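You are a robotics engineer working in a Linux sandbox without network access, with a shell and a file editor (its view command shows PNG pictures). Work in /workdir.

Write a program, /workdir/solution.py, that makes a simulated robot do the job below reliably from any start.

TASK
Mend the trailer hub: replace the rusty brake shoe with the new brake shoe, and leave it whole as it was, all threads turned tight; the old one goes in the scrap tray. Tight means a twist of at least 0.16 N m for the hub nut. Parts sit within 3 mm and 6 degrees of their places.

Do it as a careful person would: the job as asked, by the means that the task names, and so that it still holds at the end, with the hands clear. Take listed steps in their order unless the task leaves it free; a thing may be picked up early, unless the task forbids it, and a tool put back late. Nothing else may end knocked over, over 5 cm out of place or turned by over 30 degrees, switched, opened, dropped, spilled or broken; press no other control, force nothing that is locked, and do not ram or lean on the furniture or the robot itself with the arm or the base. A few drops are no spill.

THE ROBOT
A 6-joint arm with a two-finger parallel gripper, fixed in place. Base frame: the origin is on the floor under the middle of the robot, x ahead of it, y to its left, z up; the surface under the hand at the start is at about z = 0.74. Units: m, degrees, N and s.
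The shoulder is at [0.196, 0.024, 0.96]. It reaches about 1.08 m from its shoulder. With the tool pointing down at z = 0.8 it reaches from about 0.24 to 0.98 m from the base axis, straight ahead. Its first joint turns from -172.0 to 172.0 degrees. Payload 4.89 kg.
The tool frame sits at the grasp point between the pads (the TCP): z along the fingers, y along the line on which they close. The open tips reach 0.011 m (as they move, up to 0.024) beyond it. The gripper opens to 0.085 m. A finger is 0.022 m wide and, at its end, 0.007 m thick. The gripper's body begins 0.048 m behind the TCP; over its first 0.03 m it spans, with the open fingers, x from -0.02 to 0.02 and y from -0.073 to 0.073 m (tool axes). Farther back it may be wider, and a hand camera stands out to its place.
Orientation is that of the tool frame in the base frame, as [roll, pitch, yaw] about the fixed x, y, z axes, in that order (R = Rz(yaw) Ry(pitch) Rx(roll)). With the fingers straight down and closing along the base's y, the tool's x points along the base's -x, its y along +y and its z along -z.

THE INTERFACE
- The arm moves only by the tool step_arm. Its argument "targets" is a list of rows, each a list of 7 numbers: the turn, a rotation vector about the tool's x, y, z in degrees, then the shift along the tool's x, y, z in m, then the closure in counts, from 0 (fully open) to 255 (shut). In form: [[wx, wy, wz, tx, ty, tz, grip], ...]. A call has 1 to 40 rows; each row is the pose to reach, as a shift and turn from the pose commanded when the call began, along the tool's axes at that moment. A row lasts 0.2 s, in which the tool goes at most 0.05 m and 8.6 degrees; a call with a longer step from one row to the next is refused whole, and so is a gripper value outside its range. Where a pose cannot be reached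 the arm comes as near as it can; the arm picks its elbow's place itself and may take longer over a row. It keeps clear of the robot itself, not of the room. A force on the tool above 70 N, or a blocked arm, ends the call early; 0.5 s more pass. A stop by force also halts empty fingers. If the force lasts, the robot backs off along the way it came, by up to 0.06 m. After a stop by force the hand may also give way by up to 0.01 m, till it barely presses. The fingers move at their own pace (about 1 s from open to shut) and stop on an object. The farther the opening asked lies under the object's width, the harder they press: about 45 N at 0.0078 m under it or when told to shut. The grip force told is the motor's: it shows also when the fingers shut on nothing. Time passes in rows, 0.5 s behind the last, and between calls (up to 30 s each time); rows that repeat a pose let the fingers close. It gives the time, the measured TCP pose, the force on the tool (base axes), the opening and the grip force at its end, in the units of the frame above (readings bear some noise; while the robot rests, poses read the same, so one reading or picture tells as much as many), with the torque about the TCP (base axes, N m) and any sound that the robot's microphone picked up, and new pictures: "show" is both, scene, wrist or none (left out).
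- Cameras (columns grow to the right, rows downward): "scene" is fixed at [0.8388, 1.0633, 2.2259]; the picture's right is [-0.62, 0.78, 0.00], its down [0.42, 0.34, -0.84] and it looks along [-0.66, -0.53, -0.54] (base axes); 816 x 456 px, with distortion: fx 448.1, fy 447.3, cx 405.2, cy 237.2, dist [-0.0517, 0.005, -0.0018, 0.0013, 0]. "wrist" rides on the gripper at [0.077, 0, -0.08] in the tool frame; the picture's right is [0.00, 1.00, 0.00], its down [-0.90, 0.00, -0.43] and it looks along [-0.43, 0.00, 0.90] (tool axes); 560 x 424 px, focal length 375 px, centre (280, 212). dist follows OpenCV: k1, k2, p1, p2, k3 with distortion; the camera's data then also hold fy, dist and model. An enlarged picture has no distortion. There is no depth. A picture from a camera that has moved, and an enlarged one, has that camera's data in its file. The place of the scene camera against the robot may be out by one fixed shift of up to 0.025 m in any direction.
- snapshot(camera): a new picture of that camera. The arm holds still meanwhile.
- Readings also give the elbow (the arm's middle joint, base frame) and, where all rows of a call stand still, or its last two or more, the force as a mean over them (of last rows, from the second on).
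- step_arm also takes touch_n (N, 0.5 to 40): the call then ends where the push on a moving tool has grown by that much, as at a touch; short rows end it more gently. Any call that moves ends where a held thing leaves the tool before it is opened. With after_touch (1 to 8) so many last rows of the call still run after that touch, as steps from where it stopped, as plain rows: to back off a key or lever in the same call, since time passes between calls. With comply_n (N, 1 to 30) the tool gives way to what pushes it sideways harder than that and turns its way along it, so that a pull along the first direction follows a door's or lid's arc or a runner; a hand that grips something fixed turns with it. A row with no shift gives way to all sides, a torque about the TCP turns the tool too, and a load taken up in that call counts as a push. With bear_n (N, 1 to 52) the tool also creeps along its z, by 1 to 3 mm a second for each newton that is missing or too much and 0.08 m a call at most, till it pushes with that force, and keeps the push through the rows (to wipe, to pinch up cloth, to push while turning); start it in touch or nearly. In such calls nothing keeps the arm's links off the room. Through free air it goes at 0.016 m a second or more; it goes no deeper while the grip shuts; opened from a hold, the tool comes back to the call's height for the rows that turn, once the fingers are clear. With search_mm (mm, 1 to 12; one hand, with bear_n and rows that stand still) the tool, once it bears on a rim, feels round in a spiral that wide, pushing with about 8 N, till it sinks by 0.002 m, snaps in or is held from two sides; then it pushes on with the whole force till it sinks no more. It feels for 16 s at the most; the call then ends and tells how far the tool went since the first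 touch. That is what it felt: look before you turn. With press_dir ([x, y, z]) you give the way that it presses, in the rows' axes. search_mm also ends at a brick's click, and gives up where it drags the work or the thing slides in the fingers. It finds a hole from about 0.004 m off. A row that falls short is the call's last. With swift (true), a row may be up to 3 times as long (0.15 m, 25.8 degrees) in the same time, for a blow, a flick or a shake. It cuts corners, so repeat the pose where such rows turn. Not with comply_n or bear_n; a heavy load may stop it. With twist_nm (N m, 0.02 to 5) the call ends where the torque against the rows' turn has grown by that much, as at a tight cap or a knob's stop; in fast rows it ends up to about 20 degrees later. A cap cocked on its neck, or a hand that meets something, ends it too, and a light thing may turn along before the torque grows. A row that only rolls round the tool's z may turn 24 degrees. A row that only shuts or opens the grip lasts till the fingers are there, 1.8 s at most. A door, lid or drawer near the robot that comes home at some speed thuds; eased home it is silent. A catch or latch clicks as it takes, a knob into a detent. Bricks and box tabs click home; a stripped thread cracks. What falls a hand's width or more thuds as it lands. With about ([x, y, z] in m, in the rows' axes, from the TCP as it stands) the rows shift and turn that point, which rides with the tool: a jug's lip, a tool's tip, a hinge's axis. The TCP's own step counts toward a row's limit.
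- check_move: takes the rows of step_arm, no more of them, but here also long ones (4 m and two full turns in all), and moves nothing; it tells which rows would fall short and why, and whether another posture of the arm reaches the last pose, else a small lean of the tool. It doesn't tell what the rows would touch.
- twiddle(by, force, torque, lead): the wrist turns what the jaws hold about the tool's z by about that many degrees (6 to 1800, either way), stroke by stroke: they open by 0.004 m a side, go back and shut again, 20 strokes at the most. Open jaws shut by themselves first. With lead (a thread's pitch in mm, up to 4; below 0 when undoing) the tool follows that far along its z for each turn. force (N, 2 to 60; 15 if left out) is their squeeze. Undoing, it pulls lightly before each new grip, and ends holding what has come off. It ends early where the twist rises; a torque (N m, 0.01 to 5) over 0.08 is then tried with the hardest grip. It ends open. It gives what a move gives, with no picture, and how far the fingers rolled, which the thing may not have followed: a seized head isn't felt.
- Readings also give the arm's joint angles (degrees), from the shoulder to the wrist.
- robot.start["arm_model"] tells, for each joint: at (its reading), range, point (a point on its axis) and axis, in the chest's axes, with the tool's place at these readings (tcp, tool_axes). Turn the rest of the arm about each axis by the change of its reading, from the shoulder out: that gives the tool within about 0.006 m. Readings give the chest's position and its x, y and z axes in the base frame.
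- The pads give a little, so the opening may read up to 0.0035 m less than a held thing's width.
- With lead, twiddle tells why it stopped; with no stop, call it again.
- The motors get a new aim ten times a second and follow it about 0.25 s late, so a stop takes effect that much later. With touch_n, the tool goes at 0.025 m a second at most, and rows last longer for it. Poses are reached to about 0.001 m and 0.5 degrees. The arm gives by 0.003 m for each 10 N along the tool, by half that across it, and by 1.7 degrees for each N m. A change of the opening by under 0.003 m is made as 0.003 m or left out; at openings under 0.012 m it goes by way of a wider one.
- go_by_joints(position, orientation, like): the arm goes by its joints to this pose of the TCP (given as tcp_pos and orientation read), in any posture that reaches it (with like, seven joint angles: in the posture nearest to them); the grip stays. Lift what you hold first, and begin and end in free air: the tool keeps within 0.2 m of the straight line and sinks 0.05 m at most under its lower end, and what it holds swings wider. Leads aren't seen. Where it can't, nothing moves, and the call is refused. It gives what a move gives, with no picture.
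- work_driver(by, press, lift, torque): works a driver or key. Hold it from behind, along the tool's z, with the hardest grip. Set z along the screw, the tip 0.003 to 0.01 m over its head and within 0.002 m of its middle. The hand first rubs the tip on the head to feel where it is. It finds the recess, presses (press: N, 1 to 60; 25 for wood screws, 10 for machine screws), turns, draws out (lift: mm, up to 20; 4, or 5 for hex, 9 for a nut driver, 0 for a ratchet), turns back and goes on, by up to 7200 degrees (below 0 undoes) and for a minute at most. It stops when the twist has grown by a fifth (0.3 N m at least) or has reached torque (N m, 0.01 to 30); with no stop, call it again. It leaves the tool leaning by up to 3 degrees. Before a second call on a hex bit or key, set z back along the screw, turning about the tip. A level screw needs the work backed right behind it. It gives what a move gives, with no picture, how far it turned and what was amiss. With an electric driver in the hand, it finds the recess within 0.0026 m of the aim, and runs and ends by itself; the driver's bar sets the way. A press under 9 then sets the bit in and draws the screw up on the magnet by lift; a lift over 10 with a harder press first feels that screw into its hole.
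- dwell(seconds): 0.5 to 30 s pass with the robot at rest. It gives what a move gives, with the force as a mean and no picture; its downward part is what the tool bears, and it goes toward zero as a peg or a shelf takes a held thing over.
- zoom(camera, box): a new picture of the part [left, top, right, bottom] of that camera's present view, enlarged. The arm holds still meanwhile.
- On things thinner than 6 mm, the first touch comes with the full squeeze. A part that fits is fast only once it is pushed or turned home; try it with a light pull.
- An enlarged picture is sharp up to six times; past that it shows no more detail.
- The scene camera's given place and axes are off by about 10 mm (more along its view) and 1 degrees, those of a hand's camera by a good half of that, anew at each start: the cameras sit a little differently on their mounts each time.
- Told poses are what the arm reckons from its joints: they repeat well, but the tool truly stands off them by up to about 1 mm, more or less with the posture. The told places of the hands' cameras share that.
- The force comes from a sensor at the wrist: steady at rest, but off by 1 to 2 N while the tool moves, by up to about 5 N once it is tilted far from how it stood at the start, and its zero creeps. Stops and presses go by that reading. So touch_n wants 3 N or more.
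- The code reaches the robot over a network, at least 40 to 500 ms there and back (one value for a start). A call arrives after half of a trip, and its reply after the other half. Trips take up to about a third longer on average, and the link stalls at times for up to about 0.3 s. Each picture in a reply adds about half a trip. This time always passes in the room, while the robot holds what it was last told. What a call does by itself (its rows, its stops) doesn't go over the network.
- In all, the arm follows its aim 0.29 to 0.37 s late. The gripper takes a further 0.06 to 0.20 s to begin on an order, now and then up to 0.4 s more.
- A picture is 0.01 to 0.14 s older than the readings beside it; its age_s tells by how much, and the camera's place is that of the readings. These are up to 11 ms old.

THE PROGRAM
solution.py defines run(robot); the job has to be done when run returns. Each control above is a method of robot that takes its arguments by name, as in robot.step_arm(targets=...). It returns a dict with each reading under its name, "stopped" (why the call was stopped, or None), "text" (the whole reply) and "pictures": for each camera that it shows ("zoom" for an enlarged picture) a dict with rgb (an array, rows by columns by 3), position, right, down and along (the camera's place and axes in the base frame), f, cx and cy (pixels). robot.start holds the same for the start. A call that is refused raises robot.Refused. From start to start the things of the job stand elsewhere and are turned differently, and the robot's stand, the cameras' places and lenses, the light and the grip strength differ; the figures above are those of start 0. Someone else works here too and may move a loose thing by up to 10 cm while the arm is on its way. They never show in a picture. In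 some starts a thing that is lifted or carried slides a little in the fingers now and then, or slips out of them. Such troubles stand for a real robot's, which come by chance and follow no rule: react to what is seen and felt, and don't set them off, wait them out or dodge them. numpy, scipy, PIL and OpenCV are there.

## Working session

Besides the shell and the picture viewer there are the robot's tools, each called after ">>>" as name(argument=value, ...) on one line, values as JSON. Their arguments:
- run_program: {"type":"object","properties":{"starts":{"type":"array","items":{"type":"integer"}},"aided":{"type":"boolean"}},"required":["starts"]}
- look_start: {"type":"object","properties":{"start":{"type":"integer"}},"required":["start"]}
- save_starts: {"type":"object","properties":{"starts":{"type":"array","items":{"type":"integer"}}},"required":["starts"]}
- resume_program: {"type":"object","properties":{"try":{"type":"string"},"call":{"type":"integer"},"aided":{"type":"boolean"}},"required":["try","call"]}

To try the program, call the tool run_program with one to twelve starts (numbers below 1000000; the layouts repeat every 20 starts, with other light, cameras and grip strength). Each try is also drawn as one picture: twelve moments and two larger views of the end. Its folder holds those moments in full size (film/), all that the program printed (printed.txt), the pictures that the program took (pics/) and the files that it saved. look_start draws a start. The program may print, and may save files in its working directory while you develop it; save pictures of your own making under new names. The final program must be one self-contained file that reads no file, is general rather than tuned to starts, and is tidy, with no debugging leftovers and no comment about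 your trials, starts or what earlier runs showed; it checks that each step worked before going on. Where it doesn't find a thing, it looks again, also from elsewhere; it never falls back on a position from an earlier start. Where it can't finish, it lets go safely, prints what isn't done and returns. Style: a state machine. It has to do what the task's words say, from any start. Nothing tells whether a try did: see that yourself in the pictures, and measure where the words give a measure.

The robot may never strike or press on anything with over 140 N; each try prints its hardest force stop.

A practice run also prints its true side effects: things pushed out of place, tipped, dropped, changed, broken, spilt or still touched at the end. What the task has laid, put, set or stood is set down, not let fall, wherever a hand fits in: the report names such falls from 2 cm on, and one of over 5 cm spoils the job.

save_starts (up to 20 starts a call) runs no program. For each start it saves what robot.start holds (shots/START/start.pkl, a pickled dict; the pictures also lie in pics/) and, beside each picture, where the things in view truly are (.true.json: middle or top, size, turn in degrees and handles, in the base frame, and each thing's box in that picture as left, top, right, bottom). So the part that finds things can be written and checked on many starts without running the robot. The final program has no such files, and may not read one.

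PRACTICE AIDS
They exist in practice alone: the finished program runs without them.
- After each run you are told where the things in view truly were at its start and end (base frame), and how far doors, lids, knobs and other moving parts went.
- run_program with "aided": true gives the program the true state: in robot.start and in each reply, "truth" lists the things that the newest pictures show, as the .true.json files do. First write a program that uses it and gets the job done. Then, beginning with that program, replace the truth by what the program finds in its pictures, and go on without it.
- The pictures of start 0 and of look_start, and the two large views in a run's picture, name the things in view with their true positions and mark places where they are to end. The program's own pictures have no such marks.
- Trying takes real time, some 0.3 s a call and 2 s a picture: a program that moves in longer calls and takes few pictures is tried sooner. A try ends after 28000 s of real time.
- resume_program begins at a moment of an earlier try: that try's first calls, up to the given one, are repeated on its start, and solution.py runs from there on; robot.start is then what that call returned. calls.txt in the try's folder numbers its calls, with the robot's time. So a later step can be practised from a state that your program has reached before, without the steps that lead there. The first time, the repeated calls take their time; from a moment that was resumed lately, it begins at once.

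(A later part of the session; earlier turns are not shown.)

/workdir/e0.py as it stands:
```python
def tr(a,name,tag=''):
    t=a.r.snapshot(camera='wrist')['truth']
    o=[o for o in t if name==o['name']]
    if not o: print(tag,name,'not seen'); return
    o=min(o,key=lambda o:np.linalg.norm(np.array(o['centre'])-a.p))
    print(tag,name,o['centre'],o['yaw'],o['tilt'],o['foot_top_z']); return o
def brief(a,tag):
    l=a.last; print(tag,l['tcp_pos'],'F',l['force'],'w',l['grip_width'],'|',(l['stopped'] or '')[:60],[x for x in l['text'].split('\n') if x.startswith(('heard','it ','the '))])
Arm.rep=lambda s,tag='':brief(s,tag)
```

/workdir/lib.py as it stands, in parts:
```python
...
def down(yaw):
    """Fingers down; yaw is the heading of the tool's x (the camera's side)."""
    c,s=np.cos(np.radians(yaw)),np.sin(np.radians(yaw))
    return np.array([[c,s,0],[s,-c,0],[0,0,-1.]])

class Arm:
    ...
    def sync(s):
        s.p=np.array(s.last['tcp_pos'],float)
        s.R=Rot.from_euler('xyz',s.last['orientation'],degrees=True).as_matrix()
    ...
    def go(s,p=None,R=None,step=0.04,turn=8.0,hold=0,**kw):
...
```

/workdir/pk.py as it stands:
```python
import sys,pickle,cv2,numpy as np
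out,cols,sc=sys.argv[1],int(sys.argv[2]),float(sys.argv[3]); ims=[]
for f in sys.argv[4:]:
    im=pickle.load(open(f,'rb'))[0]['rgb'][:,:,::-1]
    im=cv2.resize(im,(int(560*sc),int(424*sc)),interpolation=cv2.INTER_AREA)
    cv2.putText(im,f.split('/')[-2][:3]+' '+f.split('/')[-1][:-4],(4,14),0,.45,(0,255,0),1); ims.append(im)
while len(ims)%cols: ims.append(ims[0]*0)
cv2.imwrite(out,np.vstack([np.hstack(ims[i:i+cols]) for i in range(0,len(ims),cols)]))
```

```bash
cd /workdir; for d in runs/029_start1 runs/029_start14; do ls -l --time-style=full-iso $d/*.pkl | awk '{print $7,$9,$10,$11}' | sed -n '1p;2p;3p;7p;10p;20p;40p;60p;$p'; ls -l --time-style=full-iso $d/calls.txt $d/film.png| awk '{print $7,$9}'; ls $d/*.pkl | wc -l; done; head -20 runs/029_start14/printed.txt; head -8 runs/029_start1/printed.txt; wc -l runs/029_start1/go.log; head -60 runs/029_start1/go.log
```

```text
06:30:14.045206252 runs/029_start1/v000_cal.pkl  
06:30:16.394066822 runs/029_start1/v001_cal.pkl  
06:30:21.587568013 runs/029_start1/v002_cal.pkl  
06:30:41.075087161 runs/029_start1/v006_cal.pkl  
06:31:21.655397383 runs/029_start1/v009_seat dust cap.pkl
06:43:14.318866465 runs/029_start1/v019_seat brake drum.pkl
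06:51:03.568913655 runs/029_start1/v039_newshoe.pkl  
06:54:27.232366306 runs/029_start1/v059_near steady cap.pkl
07:12:56.871773306 runs/029_start1/v099_done dust cap.pkl
00:00:00.000000000 runs/029_start1/calls.txt
00:00:00.000000000 runs/029_start1/film.png
100
06:30:16.170896106 runs/029_start14/v000_cal.pkl  
06:30:19.334906477 runs/029_start14/v001_cal.pkl  
06:30:25.787703593 runs/029_start14/v002_cal.pkl  
06:30:44.252246902 runs/029_start14/v006_cal.pkl  
06:31:27.718531771 runs/029_start14/v009_seat dust cap.pkl
06:45:38.111122884 runs/029_start14/v019_lifted brake drum.pkl
06:52:11.111177059 runs/029_start14/v039_newshoe.pkl  
06:55:43.983148821 runs/029_start14/v059_near steady cap.pkl
07:14:27.694043943 runs/029_start14/v099_done dust cap.pkl
00:00:00.000000000 runs/029_start14/calls.txt
00:00:00.000000000 runs/029_start14/film.png
100
captouch t 42.4 h 0.1716 F [-0.3, -0.3, 1.1] w 0.0104 0.1 
spots [(-0.155, 0.14), (-0.09, 0.145), (-0.025, 0.145), (0.04, 0.145), (-0.23, 0.13), (-0.31, 0.12), (0.26, -0.08), (0.19, -0.11), (-0.37, 0), (-0.37, -0.08)]
  pull dust cap [-2.0, -7.9, -0.2, -0.9, -0.7, -1.0, -0.8, -1.0, -0.8] heard: pop
  stroke 0 240 [-0.1, -0.3, -0.2] -0.02 0.0299 pull -10.7 0.0002
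  stroke 1 240 [-2.8, -4.8, 0.2] -0.02 0.0299 pull -8.4 -0.0002
  stroke 2 240 [-0.3, -2.3, 1.4] -0.03 0.0299 pull -8.8 -0.0006
  stroke 3 240 [-1.8, -1.9, -0.1] -0.04 0.0299 pull -7.0 0.0004
  stroke 4 240 [0.3, -3.3, 0.1] -0.03 0.0299 pull -7.7 -0.0001
  stroke 5 240 [-2.0, -2.5, -0.4] -0.03 0.0299 pull -1.3 0.0033
  pull small bearing [-2.5, -8.3, -11.3, -0.7, -1.2, -1.2, -1.2, -0.7, -1.4] 
  DROP brake drum t 305.4 h 0.0871 F [0.5, 2.6, 14.2] w 0.0583 40.8 
  lies {'name': 'brake drum', 'centre': [0.54, -0.61, 0.783], 'size': [0.172, 0.172, 0.077], 'yaw': -135.0, 'tilt': 0, 'foot_top_z': [0.745, 0.822]}
rusty [-0.048  0.     0.046]
  pull steady cap [-4.9, -8.5, -14.0, -0.1, 0.0, -0.1, -0.4, -0.2, -0.1] heard: pop
spring t 406.9 h 0.0732 F [0.0, -0.6, 0.6] w 0.0461 31.3 
spring t 432.6 h 0.0730 F [-0.2, -0.5, 0.3] w 0.0461 32.1 
tray [0.335 0.075 0.004]
shoe [0.197 0.011 0.016] -180.0
shoe t 526.8 h 0.0995 F [0.6, 0.4, -2.4] w 0.0068 40.9 
{'name': 'brake shoe', 'centre': [0.631, -0.459, 0.791], 'size': [0.061, 0.148, 0.033], 'yaw': -135.0, 'tilt': 0, 'foot_top_z': [0.775, 0.808]}
captouch t 37.6 h 0.1723 F [-0.3, 0.4, 1.0] w 0.01 0.1 
spots [(-0.155, 0.14), (-0.09, 0.145), (-0.025, 0.145), (0.04, 0.145), (-0.23, 0.13), (-0.31, 0.12), (0.26, -0.08), (0.19, -0.11), (-0.37, 0), (-0.37, -0.08)]
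  pull dust cap [-4.6, -8.3, -0.6, -0.6, -0.1, 0.0, 0.2, -0.3, 0.1] heard: pop
  DROP dust cap t 71.1 h 0.0842 F [0.0, -0.3, 0.1] w 0.0124 9.8 heard: thud
  lies {'name': 'dust cap', 'centre': [0.355, -0.41, 0.769], 'size': [0.064, 0.064, 0.048], 'yaw': -141.0, 'tilt': 0, 'foot_top_z': [0.745, 0.792]}
  stroke 0 300 [-0.1, 0.1, 0.5] -0.07 0.03 pull -10.8 0.0005
  stroke 1 300 [-0.4, 0.1, 0.6] -0.04 0.03 pull -10.5 0.0
  stroke 2 300 [-0.3, 0.6, -0.2] -0.04 0.03 pull -11.1 -0.0001
96 runs/029_start1/go.log
      go 2 [-0.2  0.5 -0.1] 0.0
      go 3 [-0.2 -0.5 -0.2] 0.0
      go 4 [-0.1  0.6 -0.1] 0.0
      go 2 [ 0.4 -0.4 -0.1] 0.0
      go 3 [-0.6 -0.4 -0.1] 0.0
      go 4 [-0.5  0.9  0.4] 0.0
      go 2 [ 0.  -0.6  0.1] 0.36
      go 3 [ 0.6  0.5 -0. ] 0.5
      go 4 [-0.7 -0.4  0.1] 0.2
      go 2 [ 0.4 -0.3 -0.1] 0.44
      go 3 [-0.7  0.7  0. ] 0.41
      go 2 [0.3 0.7 0. ] 0.14
      go 3 [ 0.1 -0.5  0.1] 0.14
      go 4 [ 0.2 -0.5  0.1] 0.14
      go 2 [-0.4  0.3  0.6] 0.22
      go 3 [-0.4  0.5 -0.1] 0.22
      go 4 [ 0.5 -0.9 -0.1] 0.32
      go 2 [ 0.2 -0.5 -0.3] 0.1
      go 3 [0.3 0.7 0.2] 0.1
      go 4 [-0.7 -0.1  0.1] 0.7
      go 2 [ 0.9 -0.3  0.4] 0.2
      go 3 [-0.6 -0.4 -0.3] 0.41
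      go 4 [-0.1  0.6 -0.3] 0.36
      go 2 [ 0.3 -0.5  0.2] 0.33
      go 3 [0.3 0.7 0.2] 0.47
      go 4 [ 0.4 -0.2  0. ] 0.33
      go 2 [-0.2  0.4  0.2] 0.14
      go 3 [-0.3  0.4  0.2] 0.17
      go 4 [ 0.4 -0.8 -0.5] 0.17
      go 2 [-0.2 -0.7  0.2] 0.33
      go 3 [-0.1  0.6 -0.5] 0.51
      go 4 [ 0.8 -0.5  0.3] 0.33
      go 2 [0.8 0.1 0.1] 0.1
      go 3 [-0.6 -0.8  0.2] 0.0
      go 4 [-0.5  0.2  0.2] 0.0
      go 2 [-0.9 -0.2  0.1] 0.41
      go 3 [0.3 0.7 0.1] 0.46
      go 4 [ 0.3 -0.3  0. ] 0.3
      go 2 [-0.4  0.2  0.1] 0.0
      go 3 [-0.4  0.2  0.1] 0.0
      go 4 [ 0.6  0.  -0. ] 0.0
      go 2 [-0.3 -0.6  0.5] 0.22
      go 3 [-0.2  0.6 -0.4] 0.22
      go 4 [ 0.7 -0.5  0.4] 0.49
      go 2 [-0.5 -0.5  0.3] 0.1
      go 3 [ 0.6  0.8 -0.3] 0.0
      go 4 [ 0.5 -0.8  0. ] 0.1
      go 2 [ 0.1  0.5 -0.4] 0.54
      go 3 [-0.  -0.4  0.4] 0.22
      go 4 [ 0.2  0.5 -0.3] 0.22
      go 2 [0.4 0.2 0.3] 0.14
      go 3 [0.5 0.1 0.2] 0.14
      go 4 [-0.4 -1.2 -0.1] 0.36
      go 2 [0.1 0.3 0.3] 0.22
      go 3 [-0.3 -1.   0.3] 0.5
      go 2 [0.2 0.6 0.3] 0.28
      go 3 [ 0.1 -0.3  0.4] 0.36
      go 2 [0.4 0.  0. ] 0.4
      go 3 [-0.7  0.2  0. ] 0.1
      go 4 [0.4 0.2 0. ] 0.1
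```

```bash
cd /workdir; python - <<'EOF'
import glob,os,pickle
for d in ('029_start1',):
    fs=sorted(glob.glob(f'runs/{d}/v*.pkl')); p=None
    for f in fs:
        m=os.path.getmtime(f); t=pickle.load(open(f,'rb'))[1]['t']
        if p and m-p[0]>20: print(os.path.basename(f),'real %.0f sim %.0f'%(m-p[0],t-p[1]))
        p=(m,t)
EOF
nproc; ps aux --sort=-%cpu | head -5
```

```text
v009_seat dust cap.pkl real 32 sim 17
v010_lifted dust cap.pkl real 83 sim 22
v011_dropped dust cap.pkl real 23 sim 7
v014_lifted hub nut.pkl real 379 sim 96
v015_seat thrust washer.pkl real 41 sim 19
v016_lifted thrust washer.pkl real 27 sim 11
v017_seat small bearing.pkl real 35 sim 15
v018_lifted small bearing.pkl real 75 sim 22
v019_seat brake drum.pkl real 42 sim 20
v020_lifted brake drum.pkl real 30 sim 13
v021_brake.pkl real 29 sim 16
v025_lifted steady cap.pkl real 78 sim 24
v026_seat steady spring.pkl real 32 sim 19
v028_lifted return spring.pkl real 47 sim 32
v029_lifted return spring.pkl real 42 sim 22
v030_bare.pkl real 31 sim 20
v033_tray.pkl real 37 sim 20
v034_scrapped.pkl real 23 sim 12
v044_held return spring.pkl real 28 sim 14
v047_held return spring.pkl real 25 sim 14
v048_springs.pkl real 25 sim 15
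v057_done steady spring.pkl real 22 sim 12
v064_done steady cap.pkl real 71 sim 24
v068_gripped brake drum.pkl real 21 sim 10
v071_done brake drum.pkl real 35 sim 16
v078_done small bearing.pkl real 122 sim 29
v082_gripped thrust washer.pkl real 22 sim 10
v085_done thrust washer.pkl real 27 sim 12
v092_done hub nut.pkl real 512 sim 129
v099_done dust cap.pkl real 89 sim 23
2
USER       PID %CPU %MEM    VSZ   RSS TTY      STAT START   TIME COMMAND
root         1  0.1  0.3  64836 12764 ?        S<Ll 02:34   0:32 /process_api --firecracker-init --addr 0.0.0.0:2024 --max-ws-buffer-size 32768 --block-local-connections --log-vsock-port 5002 --control-vsock-port 5001 --listen-vsock-port 2024 --tcp-readiness-only --auth-required
root      2999  0.0  0.0      0     0 ?        I    05:57   0:00 [kworker/1:1-virtio_vsock]
root      2704  0.0  0.0      0     0 ?        I    05:15   0:00 [kworker/0:2-events_power_efficient]
```

```bash
cd /workdir; grep -h "left the tool" runs/*/printed.txt | cut -c1-700 | grep -o "stopped in row.*" | sort | uniq -c | head -5; cat > e1.py <<'EOF'
def run(robot):
    a=Arm(robot); rng=np.random.default_rng(0)
    P=np.array([.30,-.62,.97]); a.go(P,down(90))
    def err(tag):
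        l=a.last; R=Rot.from_euler('xyz',l['orientation'],degrees=True).as_matrix()
        print(tag,((np.array(l['tcp_pos'])-a.p)*1000).round(1),Rot.from_matrix(R@a.R.T).as_rotvec(degrees=True).round(1),l['t'])
    err('first'); a.last=robot.dwell(seconds=1); err('dwell')
    for k in range(5):
        a.go(P+[*rng.normal(0,.04,2),.03]); a.go(P); err('big')
    a.go(P,hold=3); err('still'); a.go(P,hold=3); err('still')
    for k in range(5):
        a.go(P+[0,0,.02]); a.go(P,step=.005); err('vert')
    for k in range(4):
        a.go(P+[0,0,.02]); a.go(P,step=.005,hold=3); err('verthold')
    for k in range(10):
        a.go(a.p+[.0002,0,0]); err('x+.2')
    for k in range(8):
        a.go(a.p-[0,0,.001]); err('z-1')
    for k in range(6):
        a.go(a.p+[0,.0005,0],hold=2); err('y+.5')
EOF
cat lib.py e1.py > solution.py
```

```text
      2 stopped in row 2: the held thing left the tool; the commande []
      2 stopped in row 3: the held thing left the tool; the commanded pose is now the measured one
      1 stopped in row 4: the held thing left the tool; the commande []
```

>>> run_program(starts=[0], aided=true)

```text
start 0: the program ran to its end; ended at 71 s after 56 calls; force stops 0; side effects: none; picture: runs/030_start0/film.png
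truly, at the start (base frame, m): brake shoe middle [0.447, -0.616, 0.761], turned 171.0 degrees; brake drum middle [0.27, -0.67, 0.815], turned -180.0 degrees; dust cap middle [0.27, -0.67, 0.87], turned -180.0 degrees; shoe scrap top [0.605, -0.595, 0.749], turned 180.0 degrees; stub axle stand middle [0.27, -0.67, 0.816], turned 180.0 degrees; brake pan middle [0.27, -0.65, 0.746], turned 180.0 degrees
truly, at the end (base frame, m): brake shoe middle [0.447, -0.616, 0.761], turned 171.0 degrees; brake drum middle [0.27, -0.67, 0.815], turned -180.0 degrees; dust cap middle [0.27, -0.67, 0.87], turned -180.0 degrees; shoe scrap top [0.605, -0.595, 0.749], turned 180.0 degrees; stub axle stand middle [0.27, -0.67, 0.816], turned 180.0 degrees; brake pan middle [0.27, -0.65, 0.746], turned 180.0 degrees; scrap tray middle [0.605, -0.595, 0.76], turned 180.0 degrees; brake leaflet middle [0.336, -0.993, 0.873], turned -177.0 degrees
first [ 0.   0.  -0.3] [-0.  -0.3 -0.1] 3.1
dwell [0. 0. 0.] [-0.1 -0.3  0. ] 4.7
big [-0.1  0.3  0.1] [ 0.2 -0.  -0. ] 6.6
big [ 0.  -0.3  0.1] [ 0.2 -0.1 -0. ] 8.5
big [ 0.6 -0.5 -0.3] [0.2 0.1 0. ] 10.4
big [-0.3 -0.1  0. ] [ 0.2 -0.1 -0. ] 12.7
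big [-0.1 -0.5 -0.3] [ 0.1  0.  -0. ] 15.0
still [ 0.  -0.5 -0.1] [ 0.2  0.  -0. ] 16.6
still [ 0.  -0.5 -0.1] [ 0.2  0.  -0. ] 18.1
vert [ 0.1 -0.5  0. ] [ 0.2  0.  -0. ] 20.8
vert [-0.2 -0.1 -0.5] [ 0.2  0.  -0. ] 23.7
vert [-0.1 -0.2  0.1] [ 0.2  0.  -0. ] 26.4
vert [ 0.  -0.2 -0.3] [ 0.2  0.  -0. ] 29.1
vert [ 0.  -0.5 -0.3] [ 0.2  0.  -0. ] 31.8
verthold [ 0.2 -0.5  0.3] [ 0.2  0.  -0. ] 35.1
verthold [ 0.1 -0.3  0.4] [ 0.2  0.  -0. ] 38.4
verthold [ 0.1 -0.4 -0.3] [ 0.2  0.  -0. ] 41.7
verthold [ 0.1 -0.5  0. ] [ 0.2  0.  -0. ] 45.0
x+.2 [-0.1 -0.5  0.1] [ 0.2  0.  -0. ] 46.0
x+.2 [-0.3 -0.5  0.1] [ 0.2  0.  -0. ] 46.9
x+.2 [-0.5 -0.5  0.1] [ 0.2  0.  -0. ] 47.9
x+.2 [-0.2  0.1  0.1] [ 0.1  0.  -0. ] 48.8
x+.2 [-0.4  0.1  0.2] [ 0.2  0.  -0. ] 49.8
x+.2 [-0.6  0.1  0.1] [ 0.2  0.  -0. ] 50.8
x+.2 [-0.8  0.1  0.1] [ 0.2  0.  -0. ] 51.7
x+.2 [-0.1 -0.4  0.3] [ 0.2  0.  -0. ] 52.7
x+.2 [-0.3 -0.4  0.2] [ 0.2  0.  -0. ] 53.6
x+.2 [-0.6 -0.4  0.3] [ 0.2  0.  -0. ] 54.6
z-1 [0.2 0.3 0.1] [ 0.2  0.  -0. ] 55.5
z-1 [0.1 0.2 0.1] [ 0.2  0.  -0. ] 56.5
z-1 [0.4 0.2 0.1] [ 0.2  0.  -0. ] 57.4
z-1 [-0.4 -0.5  0.1] [ 0.1  0.  -0. ] 58.4
z-1 [0.4 0.1 0.1] [ 0.1  0.  -0. ] 59.3
z-1 [-0.3 -0.3  0.1] [ 0.1  0.  -0. ] 60.3
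z-1 [0.3 0.1 0. ] [ 0.1  0.  -0. ] 61.2
z-1 [-0.4 -0.3  0.1] [ 0.1  0.  -0. ] 62.2
y+.5 [ 0.2 -0.4  0.2] [ 0.1  0.  -0. ] 63.5
y+.5 [-0.2 -0.2  0. ] [ 0.1  0.  -0. ] 64.9
y+.5 [-0.2 -0.6 -0.1] [ 0.1  0.  -0. ] 66.2
y+.5 [-0.2 -0.1  0.2] [ 0.1  0.  -0. ] 67.6
y+.5 [-0.2 -0.6  0.2] [ 0.1  0.  -0. ] 69.0
y+.5 [0.  0.1 0. ] [ 0.1  0.  -0. ] 70.4
```

```bash
cd /workdir; cat > e1.py <<'EOF'
def run(robot):
    a=Arm(robot); a.grip=255
    P=a.p.copy(); R=down(110); print(P); t0=a.last['t']
    for kw in (dict(comply_n=2,touch_n=6),dict(comply_n=1.5),dict(touch_n=6)):
      for off in ((.0012,0),(0,.0015),(-.0015,-.001)):
        a.go([*a.p[:2],P[2]+.032],step=.01); a.go(P+[*off,.032],R)
        try: a.go(P+[*off,.002],step=.003,**kw)
        except Exception as e: print('ERR',e); break
        a.sync(); l=a.last
        print(kw,off,((a.p-P)*1000).round(1),l['orientation'],l['force'],'t',l['t']); tr(a,'brake shoe')
Arm.rep=lambda s,t='':print('   ',s.last['stopped'])
EOF
cat lib.py e0.py e1.py > solution.py
```

```text
(no output)
```

>>> resume_program(try="runs/017_start0", call=256, aided=true)

```text
start 0: the program ran to its end; ended at 494 s after 36 calls; force stops 0; side effects: brake shoe b is still touched; picture: runs/031_start0/film.png
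truly, at the start (base frame, m): brake shoe middle [0.447, -0.616, 0.761], turned 171.0 degrees; brake drum middle [0.27, -0.67, 0.815], turned -180.0 degrees; dust cap middle [0.27, -0.67, 0.87], turned -180.0 degrees; shoe scrap top [0.605, -0.595, 0.749], turned 180.0 degrees; stub axle stand middle [0.27, -0.67, 0.816], turned 180.0 degrees; brake pan middle [0.27, -0.65, 0.746], turned 180.0 degrees
truly, at the end (base frame, m): brake shoe middle [0.318, -0.67, 0.791], turned 0.0 degrees; return spring middle [0.386, -0.519, 0.756], turned 180.0 degrees; brake shoe middle [0.222, -0.67, 0.801], turned 179.0 degrees; return spring middle [0.471, -0.721, 0.752], turned 0.0 degrees; large bearing middle [0.27, -0.67, 0.79], turned -180.0 degrees; spacer tube middle [0.27, -0.67, 0.823], turned -180.0 degrees; brake drum middle [0.05, -0.721, 0.783], turned 180.0 degrees; small bearing middle [0.563, -0.764, 0.752], turned 179.0 degrees; thrust washer middle [0.451, -0.759, 0.748], turned -180.0 degrees; hub nut middle [0.2, -0.526, 0.753], turned 180.0 degrees; dust cap middle [0.1, -0.54, 0.769], turned -180.0 degrees; rusty brake shoe middle [0.603, -0.596, 0.765], turned 179.0 degrees; shoe scrap top [0.605, -0.595, 0.749], turned -180.0 degrees; stub axle stand middle [0.27, -0.67, 0.816], turned -180.0 degrees; brake pan middle [0.27, -0.65, 0.746], turned 180.0 degrees; brake leaflet middle [0.336, -0.993, 0.873], turned -177.0 degrees
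[ 0.2003 -0.6952  0.8257]
    stopped in row 6: the force on the tool changed by as much as was asked; the commanded pose now lies on the row's line, as far along as the tool got
{'comply_n': 2, 'touch_n': 6} (0.0012, 0) [ 1.6 -0.2 24.2] [180.0, -0.3, 109.7] [-0.4, 0.8, -2.4] t 455.2
 brake shoe [0.224, -0.67, 0.818] 179.0 2 [0.799, 0.837]
    stopped in row 6: the force on the tool changed by as much as was asked; the commanded pose now lies on the row's line, as far along as the tool got
{'comply_n': 2, 'touch_n': 6} (0, 0.0015) [-0.3  0.2 23. ] [179.9, -0.3, 109.7] [-0.1, -0.4, -2.1] t 459.0
 brake shoe [0.223, -0.669, 0.817] 179.0 2 [0.798, 0.835]
{'comply_n': 2, 'touch_n': 6} (-0.0015, -0.001) [-1.5 -1.2  2.1] [-179.5, 0.5, 110.3] [0.1, 1.3, -2.2] t 463.9
 brake shoe [0.221, -0.671, 0.795] 179.0 2 [0.775, 0.815]
{'comply_n': 1.5} (0.0012, 0) [ 0.5 -2.8  5.8] [179.0, -1.1, 110.1] [-3.1, -2.4, 3.5] t 469.3
 brake shoe [0.223, -0.67, 0.807] 180.0 12 [0.775, 0.84]
{'comply_n': 1.5} (0, 0.0015) [ 0.2  1.2 13.5] [178.1, -1.9, 110.0] [-0.9, -2.2, 28.3] t 474.7
 brake shoe [0.223, -0.665, 0.819] 179.0 19 [0.779, 0.86]
{'comply_n': 1.5} (-0.0015, -0.001) [-1.7 -1.2 -8.6] [177.6, -1.5, 109.9] [1.4, -2.9, 5.9] t 479.9
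 brake shoe [0.222, -0.669, 0.793] 179.0 2 [0.774, 0.811]
    stopped in row 7: the force on the tool changed by as much as was asked; the commanded pose now lies on the row's line, as far along as the tool got
{'touch_n': 6} (0.0012, 0) [ 1.5  2.2 17.6] [179.9, -0.9, 110.0] [-0.5, -0.2, 0.1] t 484.7
 brake shoe [0.224, -0.667, 0.818] 179.0 0 [0.801, 0.834]
    stopped in row 8: the force on the tool changed by as much as was asked; the commanded pose now lies on the row's line, as far along as the tool got
{'touch_n': 6} (0, 0.0015) [-0.6  1.9 17.8] [179.8, 0.1, 110.0] [0.9, 0.9, -2.1] t 489.2
 brake shoe [0.222, -0.667, 0.818] 179.0 1 [0.8, 0.836]
{'touch_n': 6} (-0.0015, -0.001) [-0.9 -1.1  1.4] [179.8, 0.1, 110.0] [0.8, 0.3, -1.8] t 494.3
 brake shoe [0.222, -0.67, 0.801] 179.0 1 [0.783, 0.82]
```

```bash
cd /workdir; cat runs/031_start0/printed.txt | cut -c1-220
```

```text
[ 0.2003 -0.6952  0.8257]
    stopped in row 6: the force on the tool changed by as much as was asked; the commanded pose now lies on the row's line, as far along as the tool got
{'comply_n': 2, 'touch_n': 6} (0.0012, 0) [ 1.6 -0.2 24.2] [180.0, -0.3, 109.7] [-0.4, 0.8, -2.4] t 455.2
 brake shoe [0.224, -0.67, 0.818] 179.0 2 [0.799, 0.837]
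    stopped in row 6: the force on the tool changed by as much as was asked; the commanded pose now lies on the row's line, as far along as the tool got
{'comply_n': 2, 'touch_n': 6} (0, 0.0015) [-0.3  0.2 23. ] [179.9, -0.3, 109.7] [-0.1, -0.4, -2.1] t 459.0
 brake shoe [0.223, -0.669, 0.817] 179.0 2 [0.798, 0.835]
{'comply_n': 2, 'touch_n': 6} (-0.0015, -0.001) [-1.5 -1.2  2.1] [-179.5, 0.5, 110.3] [0.1, 1.3, -2.2] t 463.9
 brake shoe [0.221, -0.671, 0.795] 179.0 2 [0.775, 0.815]
{'comply_n': 1.5} (0.0012, 0) [ 0.5 -2.8  5.8] [179.0, -1.1, 110.1] [-3.1, -2.4, 3.5] t 469.3
 brake shoe [0.223, -0.67, 0.807] 180.0 12 [0.775, 0.84]
{'comply_n': 1.5} (0, 0.0015) [ 0.2  1.2 13.5] [178.1, -1.9, 110.0] [-0.9, -2.2, 28.3] t 474.7
 brake shoe [0.223, -0.665, 0.819] 179.0 19 [0.779, 0.86]
{'comply_n': 1.5} (-0.0015, -0.001) [-1.7 -1.2 -8.6] [177.6, -1.5, 109.9] [1.4, -2.9, 5.9] t 479.9
 brake shoe [0.222, -0.669, 0.793] 179.0 2 [0.774, 0.811]
    stopped in row 7: the force on the tool changed by as much as was asked; the commanded pose now lies on the row's line, as far along as the tool got
{'touch_n': 6} (0.0012, 0) [ 1.5  2.2 17.6] [179.9, -0.9, 110.0] [-0.5, -0.2, 0.1] t 484.7
 brake shoe [0.224, -0.667, 0.818] 179.0 0 [0.801, 0.834]
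    stopped in row 8: the force on the tool changed by as much as was asked; the commanded pose now lies on the row's line, as far along as the tool got
{'touch_n': 6} (0, 0.0015) [-0.6  1.9 17.8] [179.8, 0.1, 110.0] [0.9, 0.9, -2.1] t 489.2
 brake shoe [0.222, -0.667, 0.818] 179.0 1 [0.8, 0.836]
{'touch_n': 6} (-0.0015, -0.001) [-0.9 -1.1  1.4] [179.8, 0.1, 110.0] [0.8, 0.3, -1.8] t 494.3
 brake shoe [0.222, -0.67, 0.801] 179.0 1 [0.783, 0.82]
```

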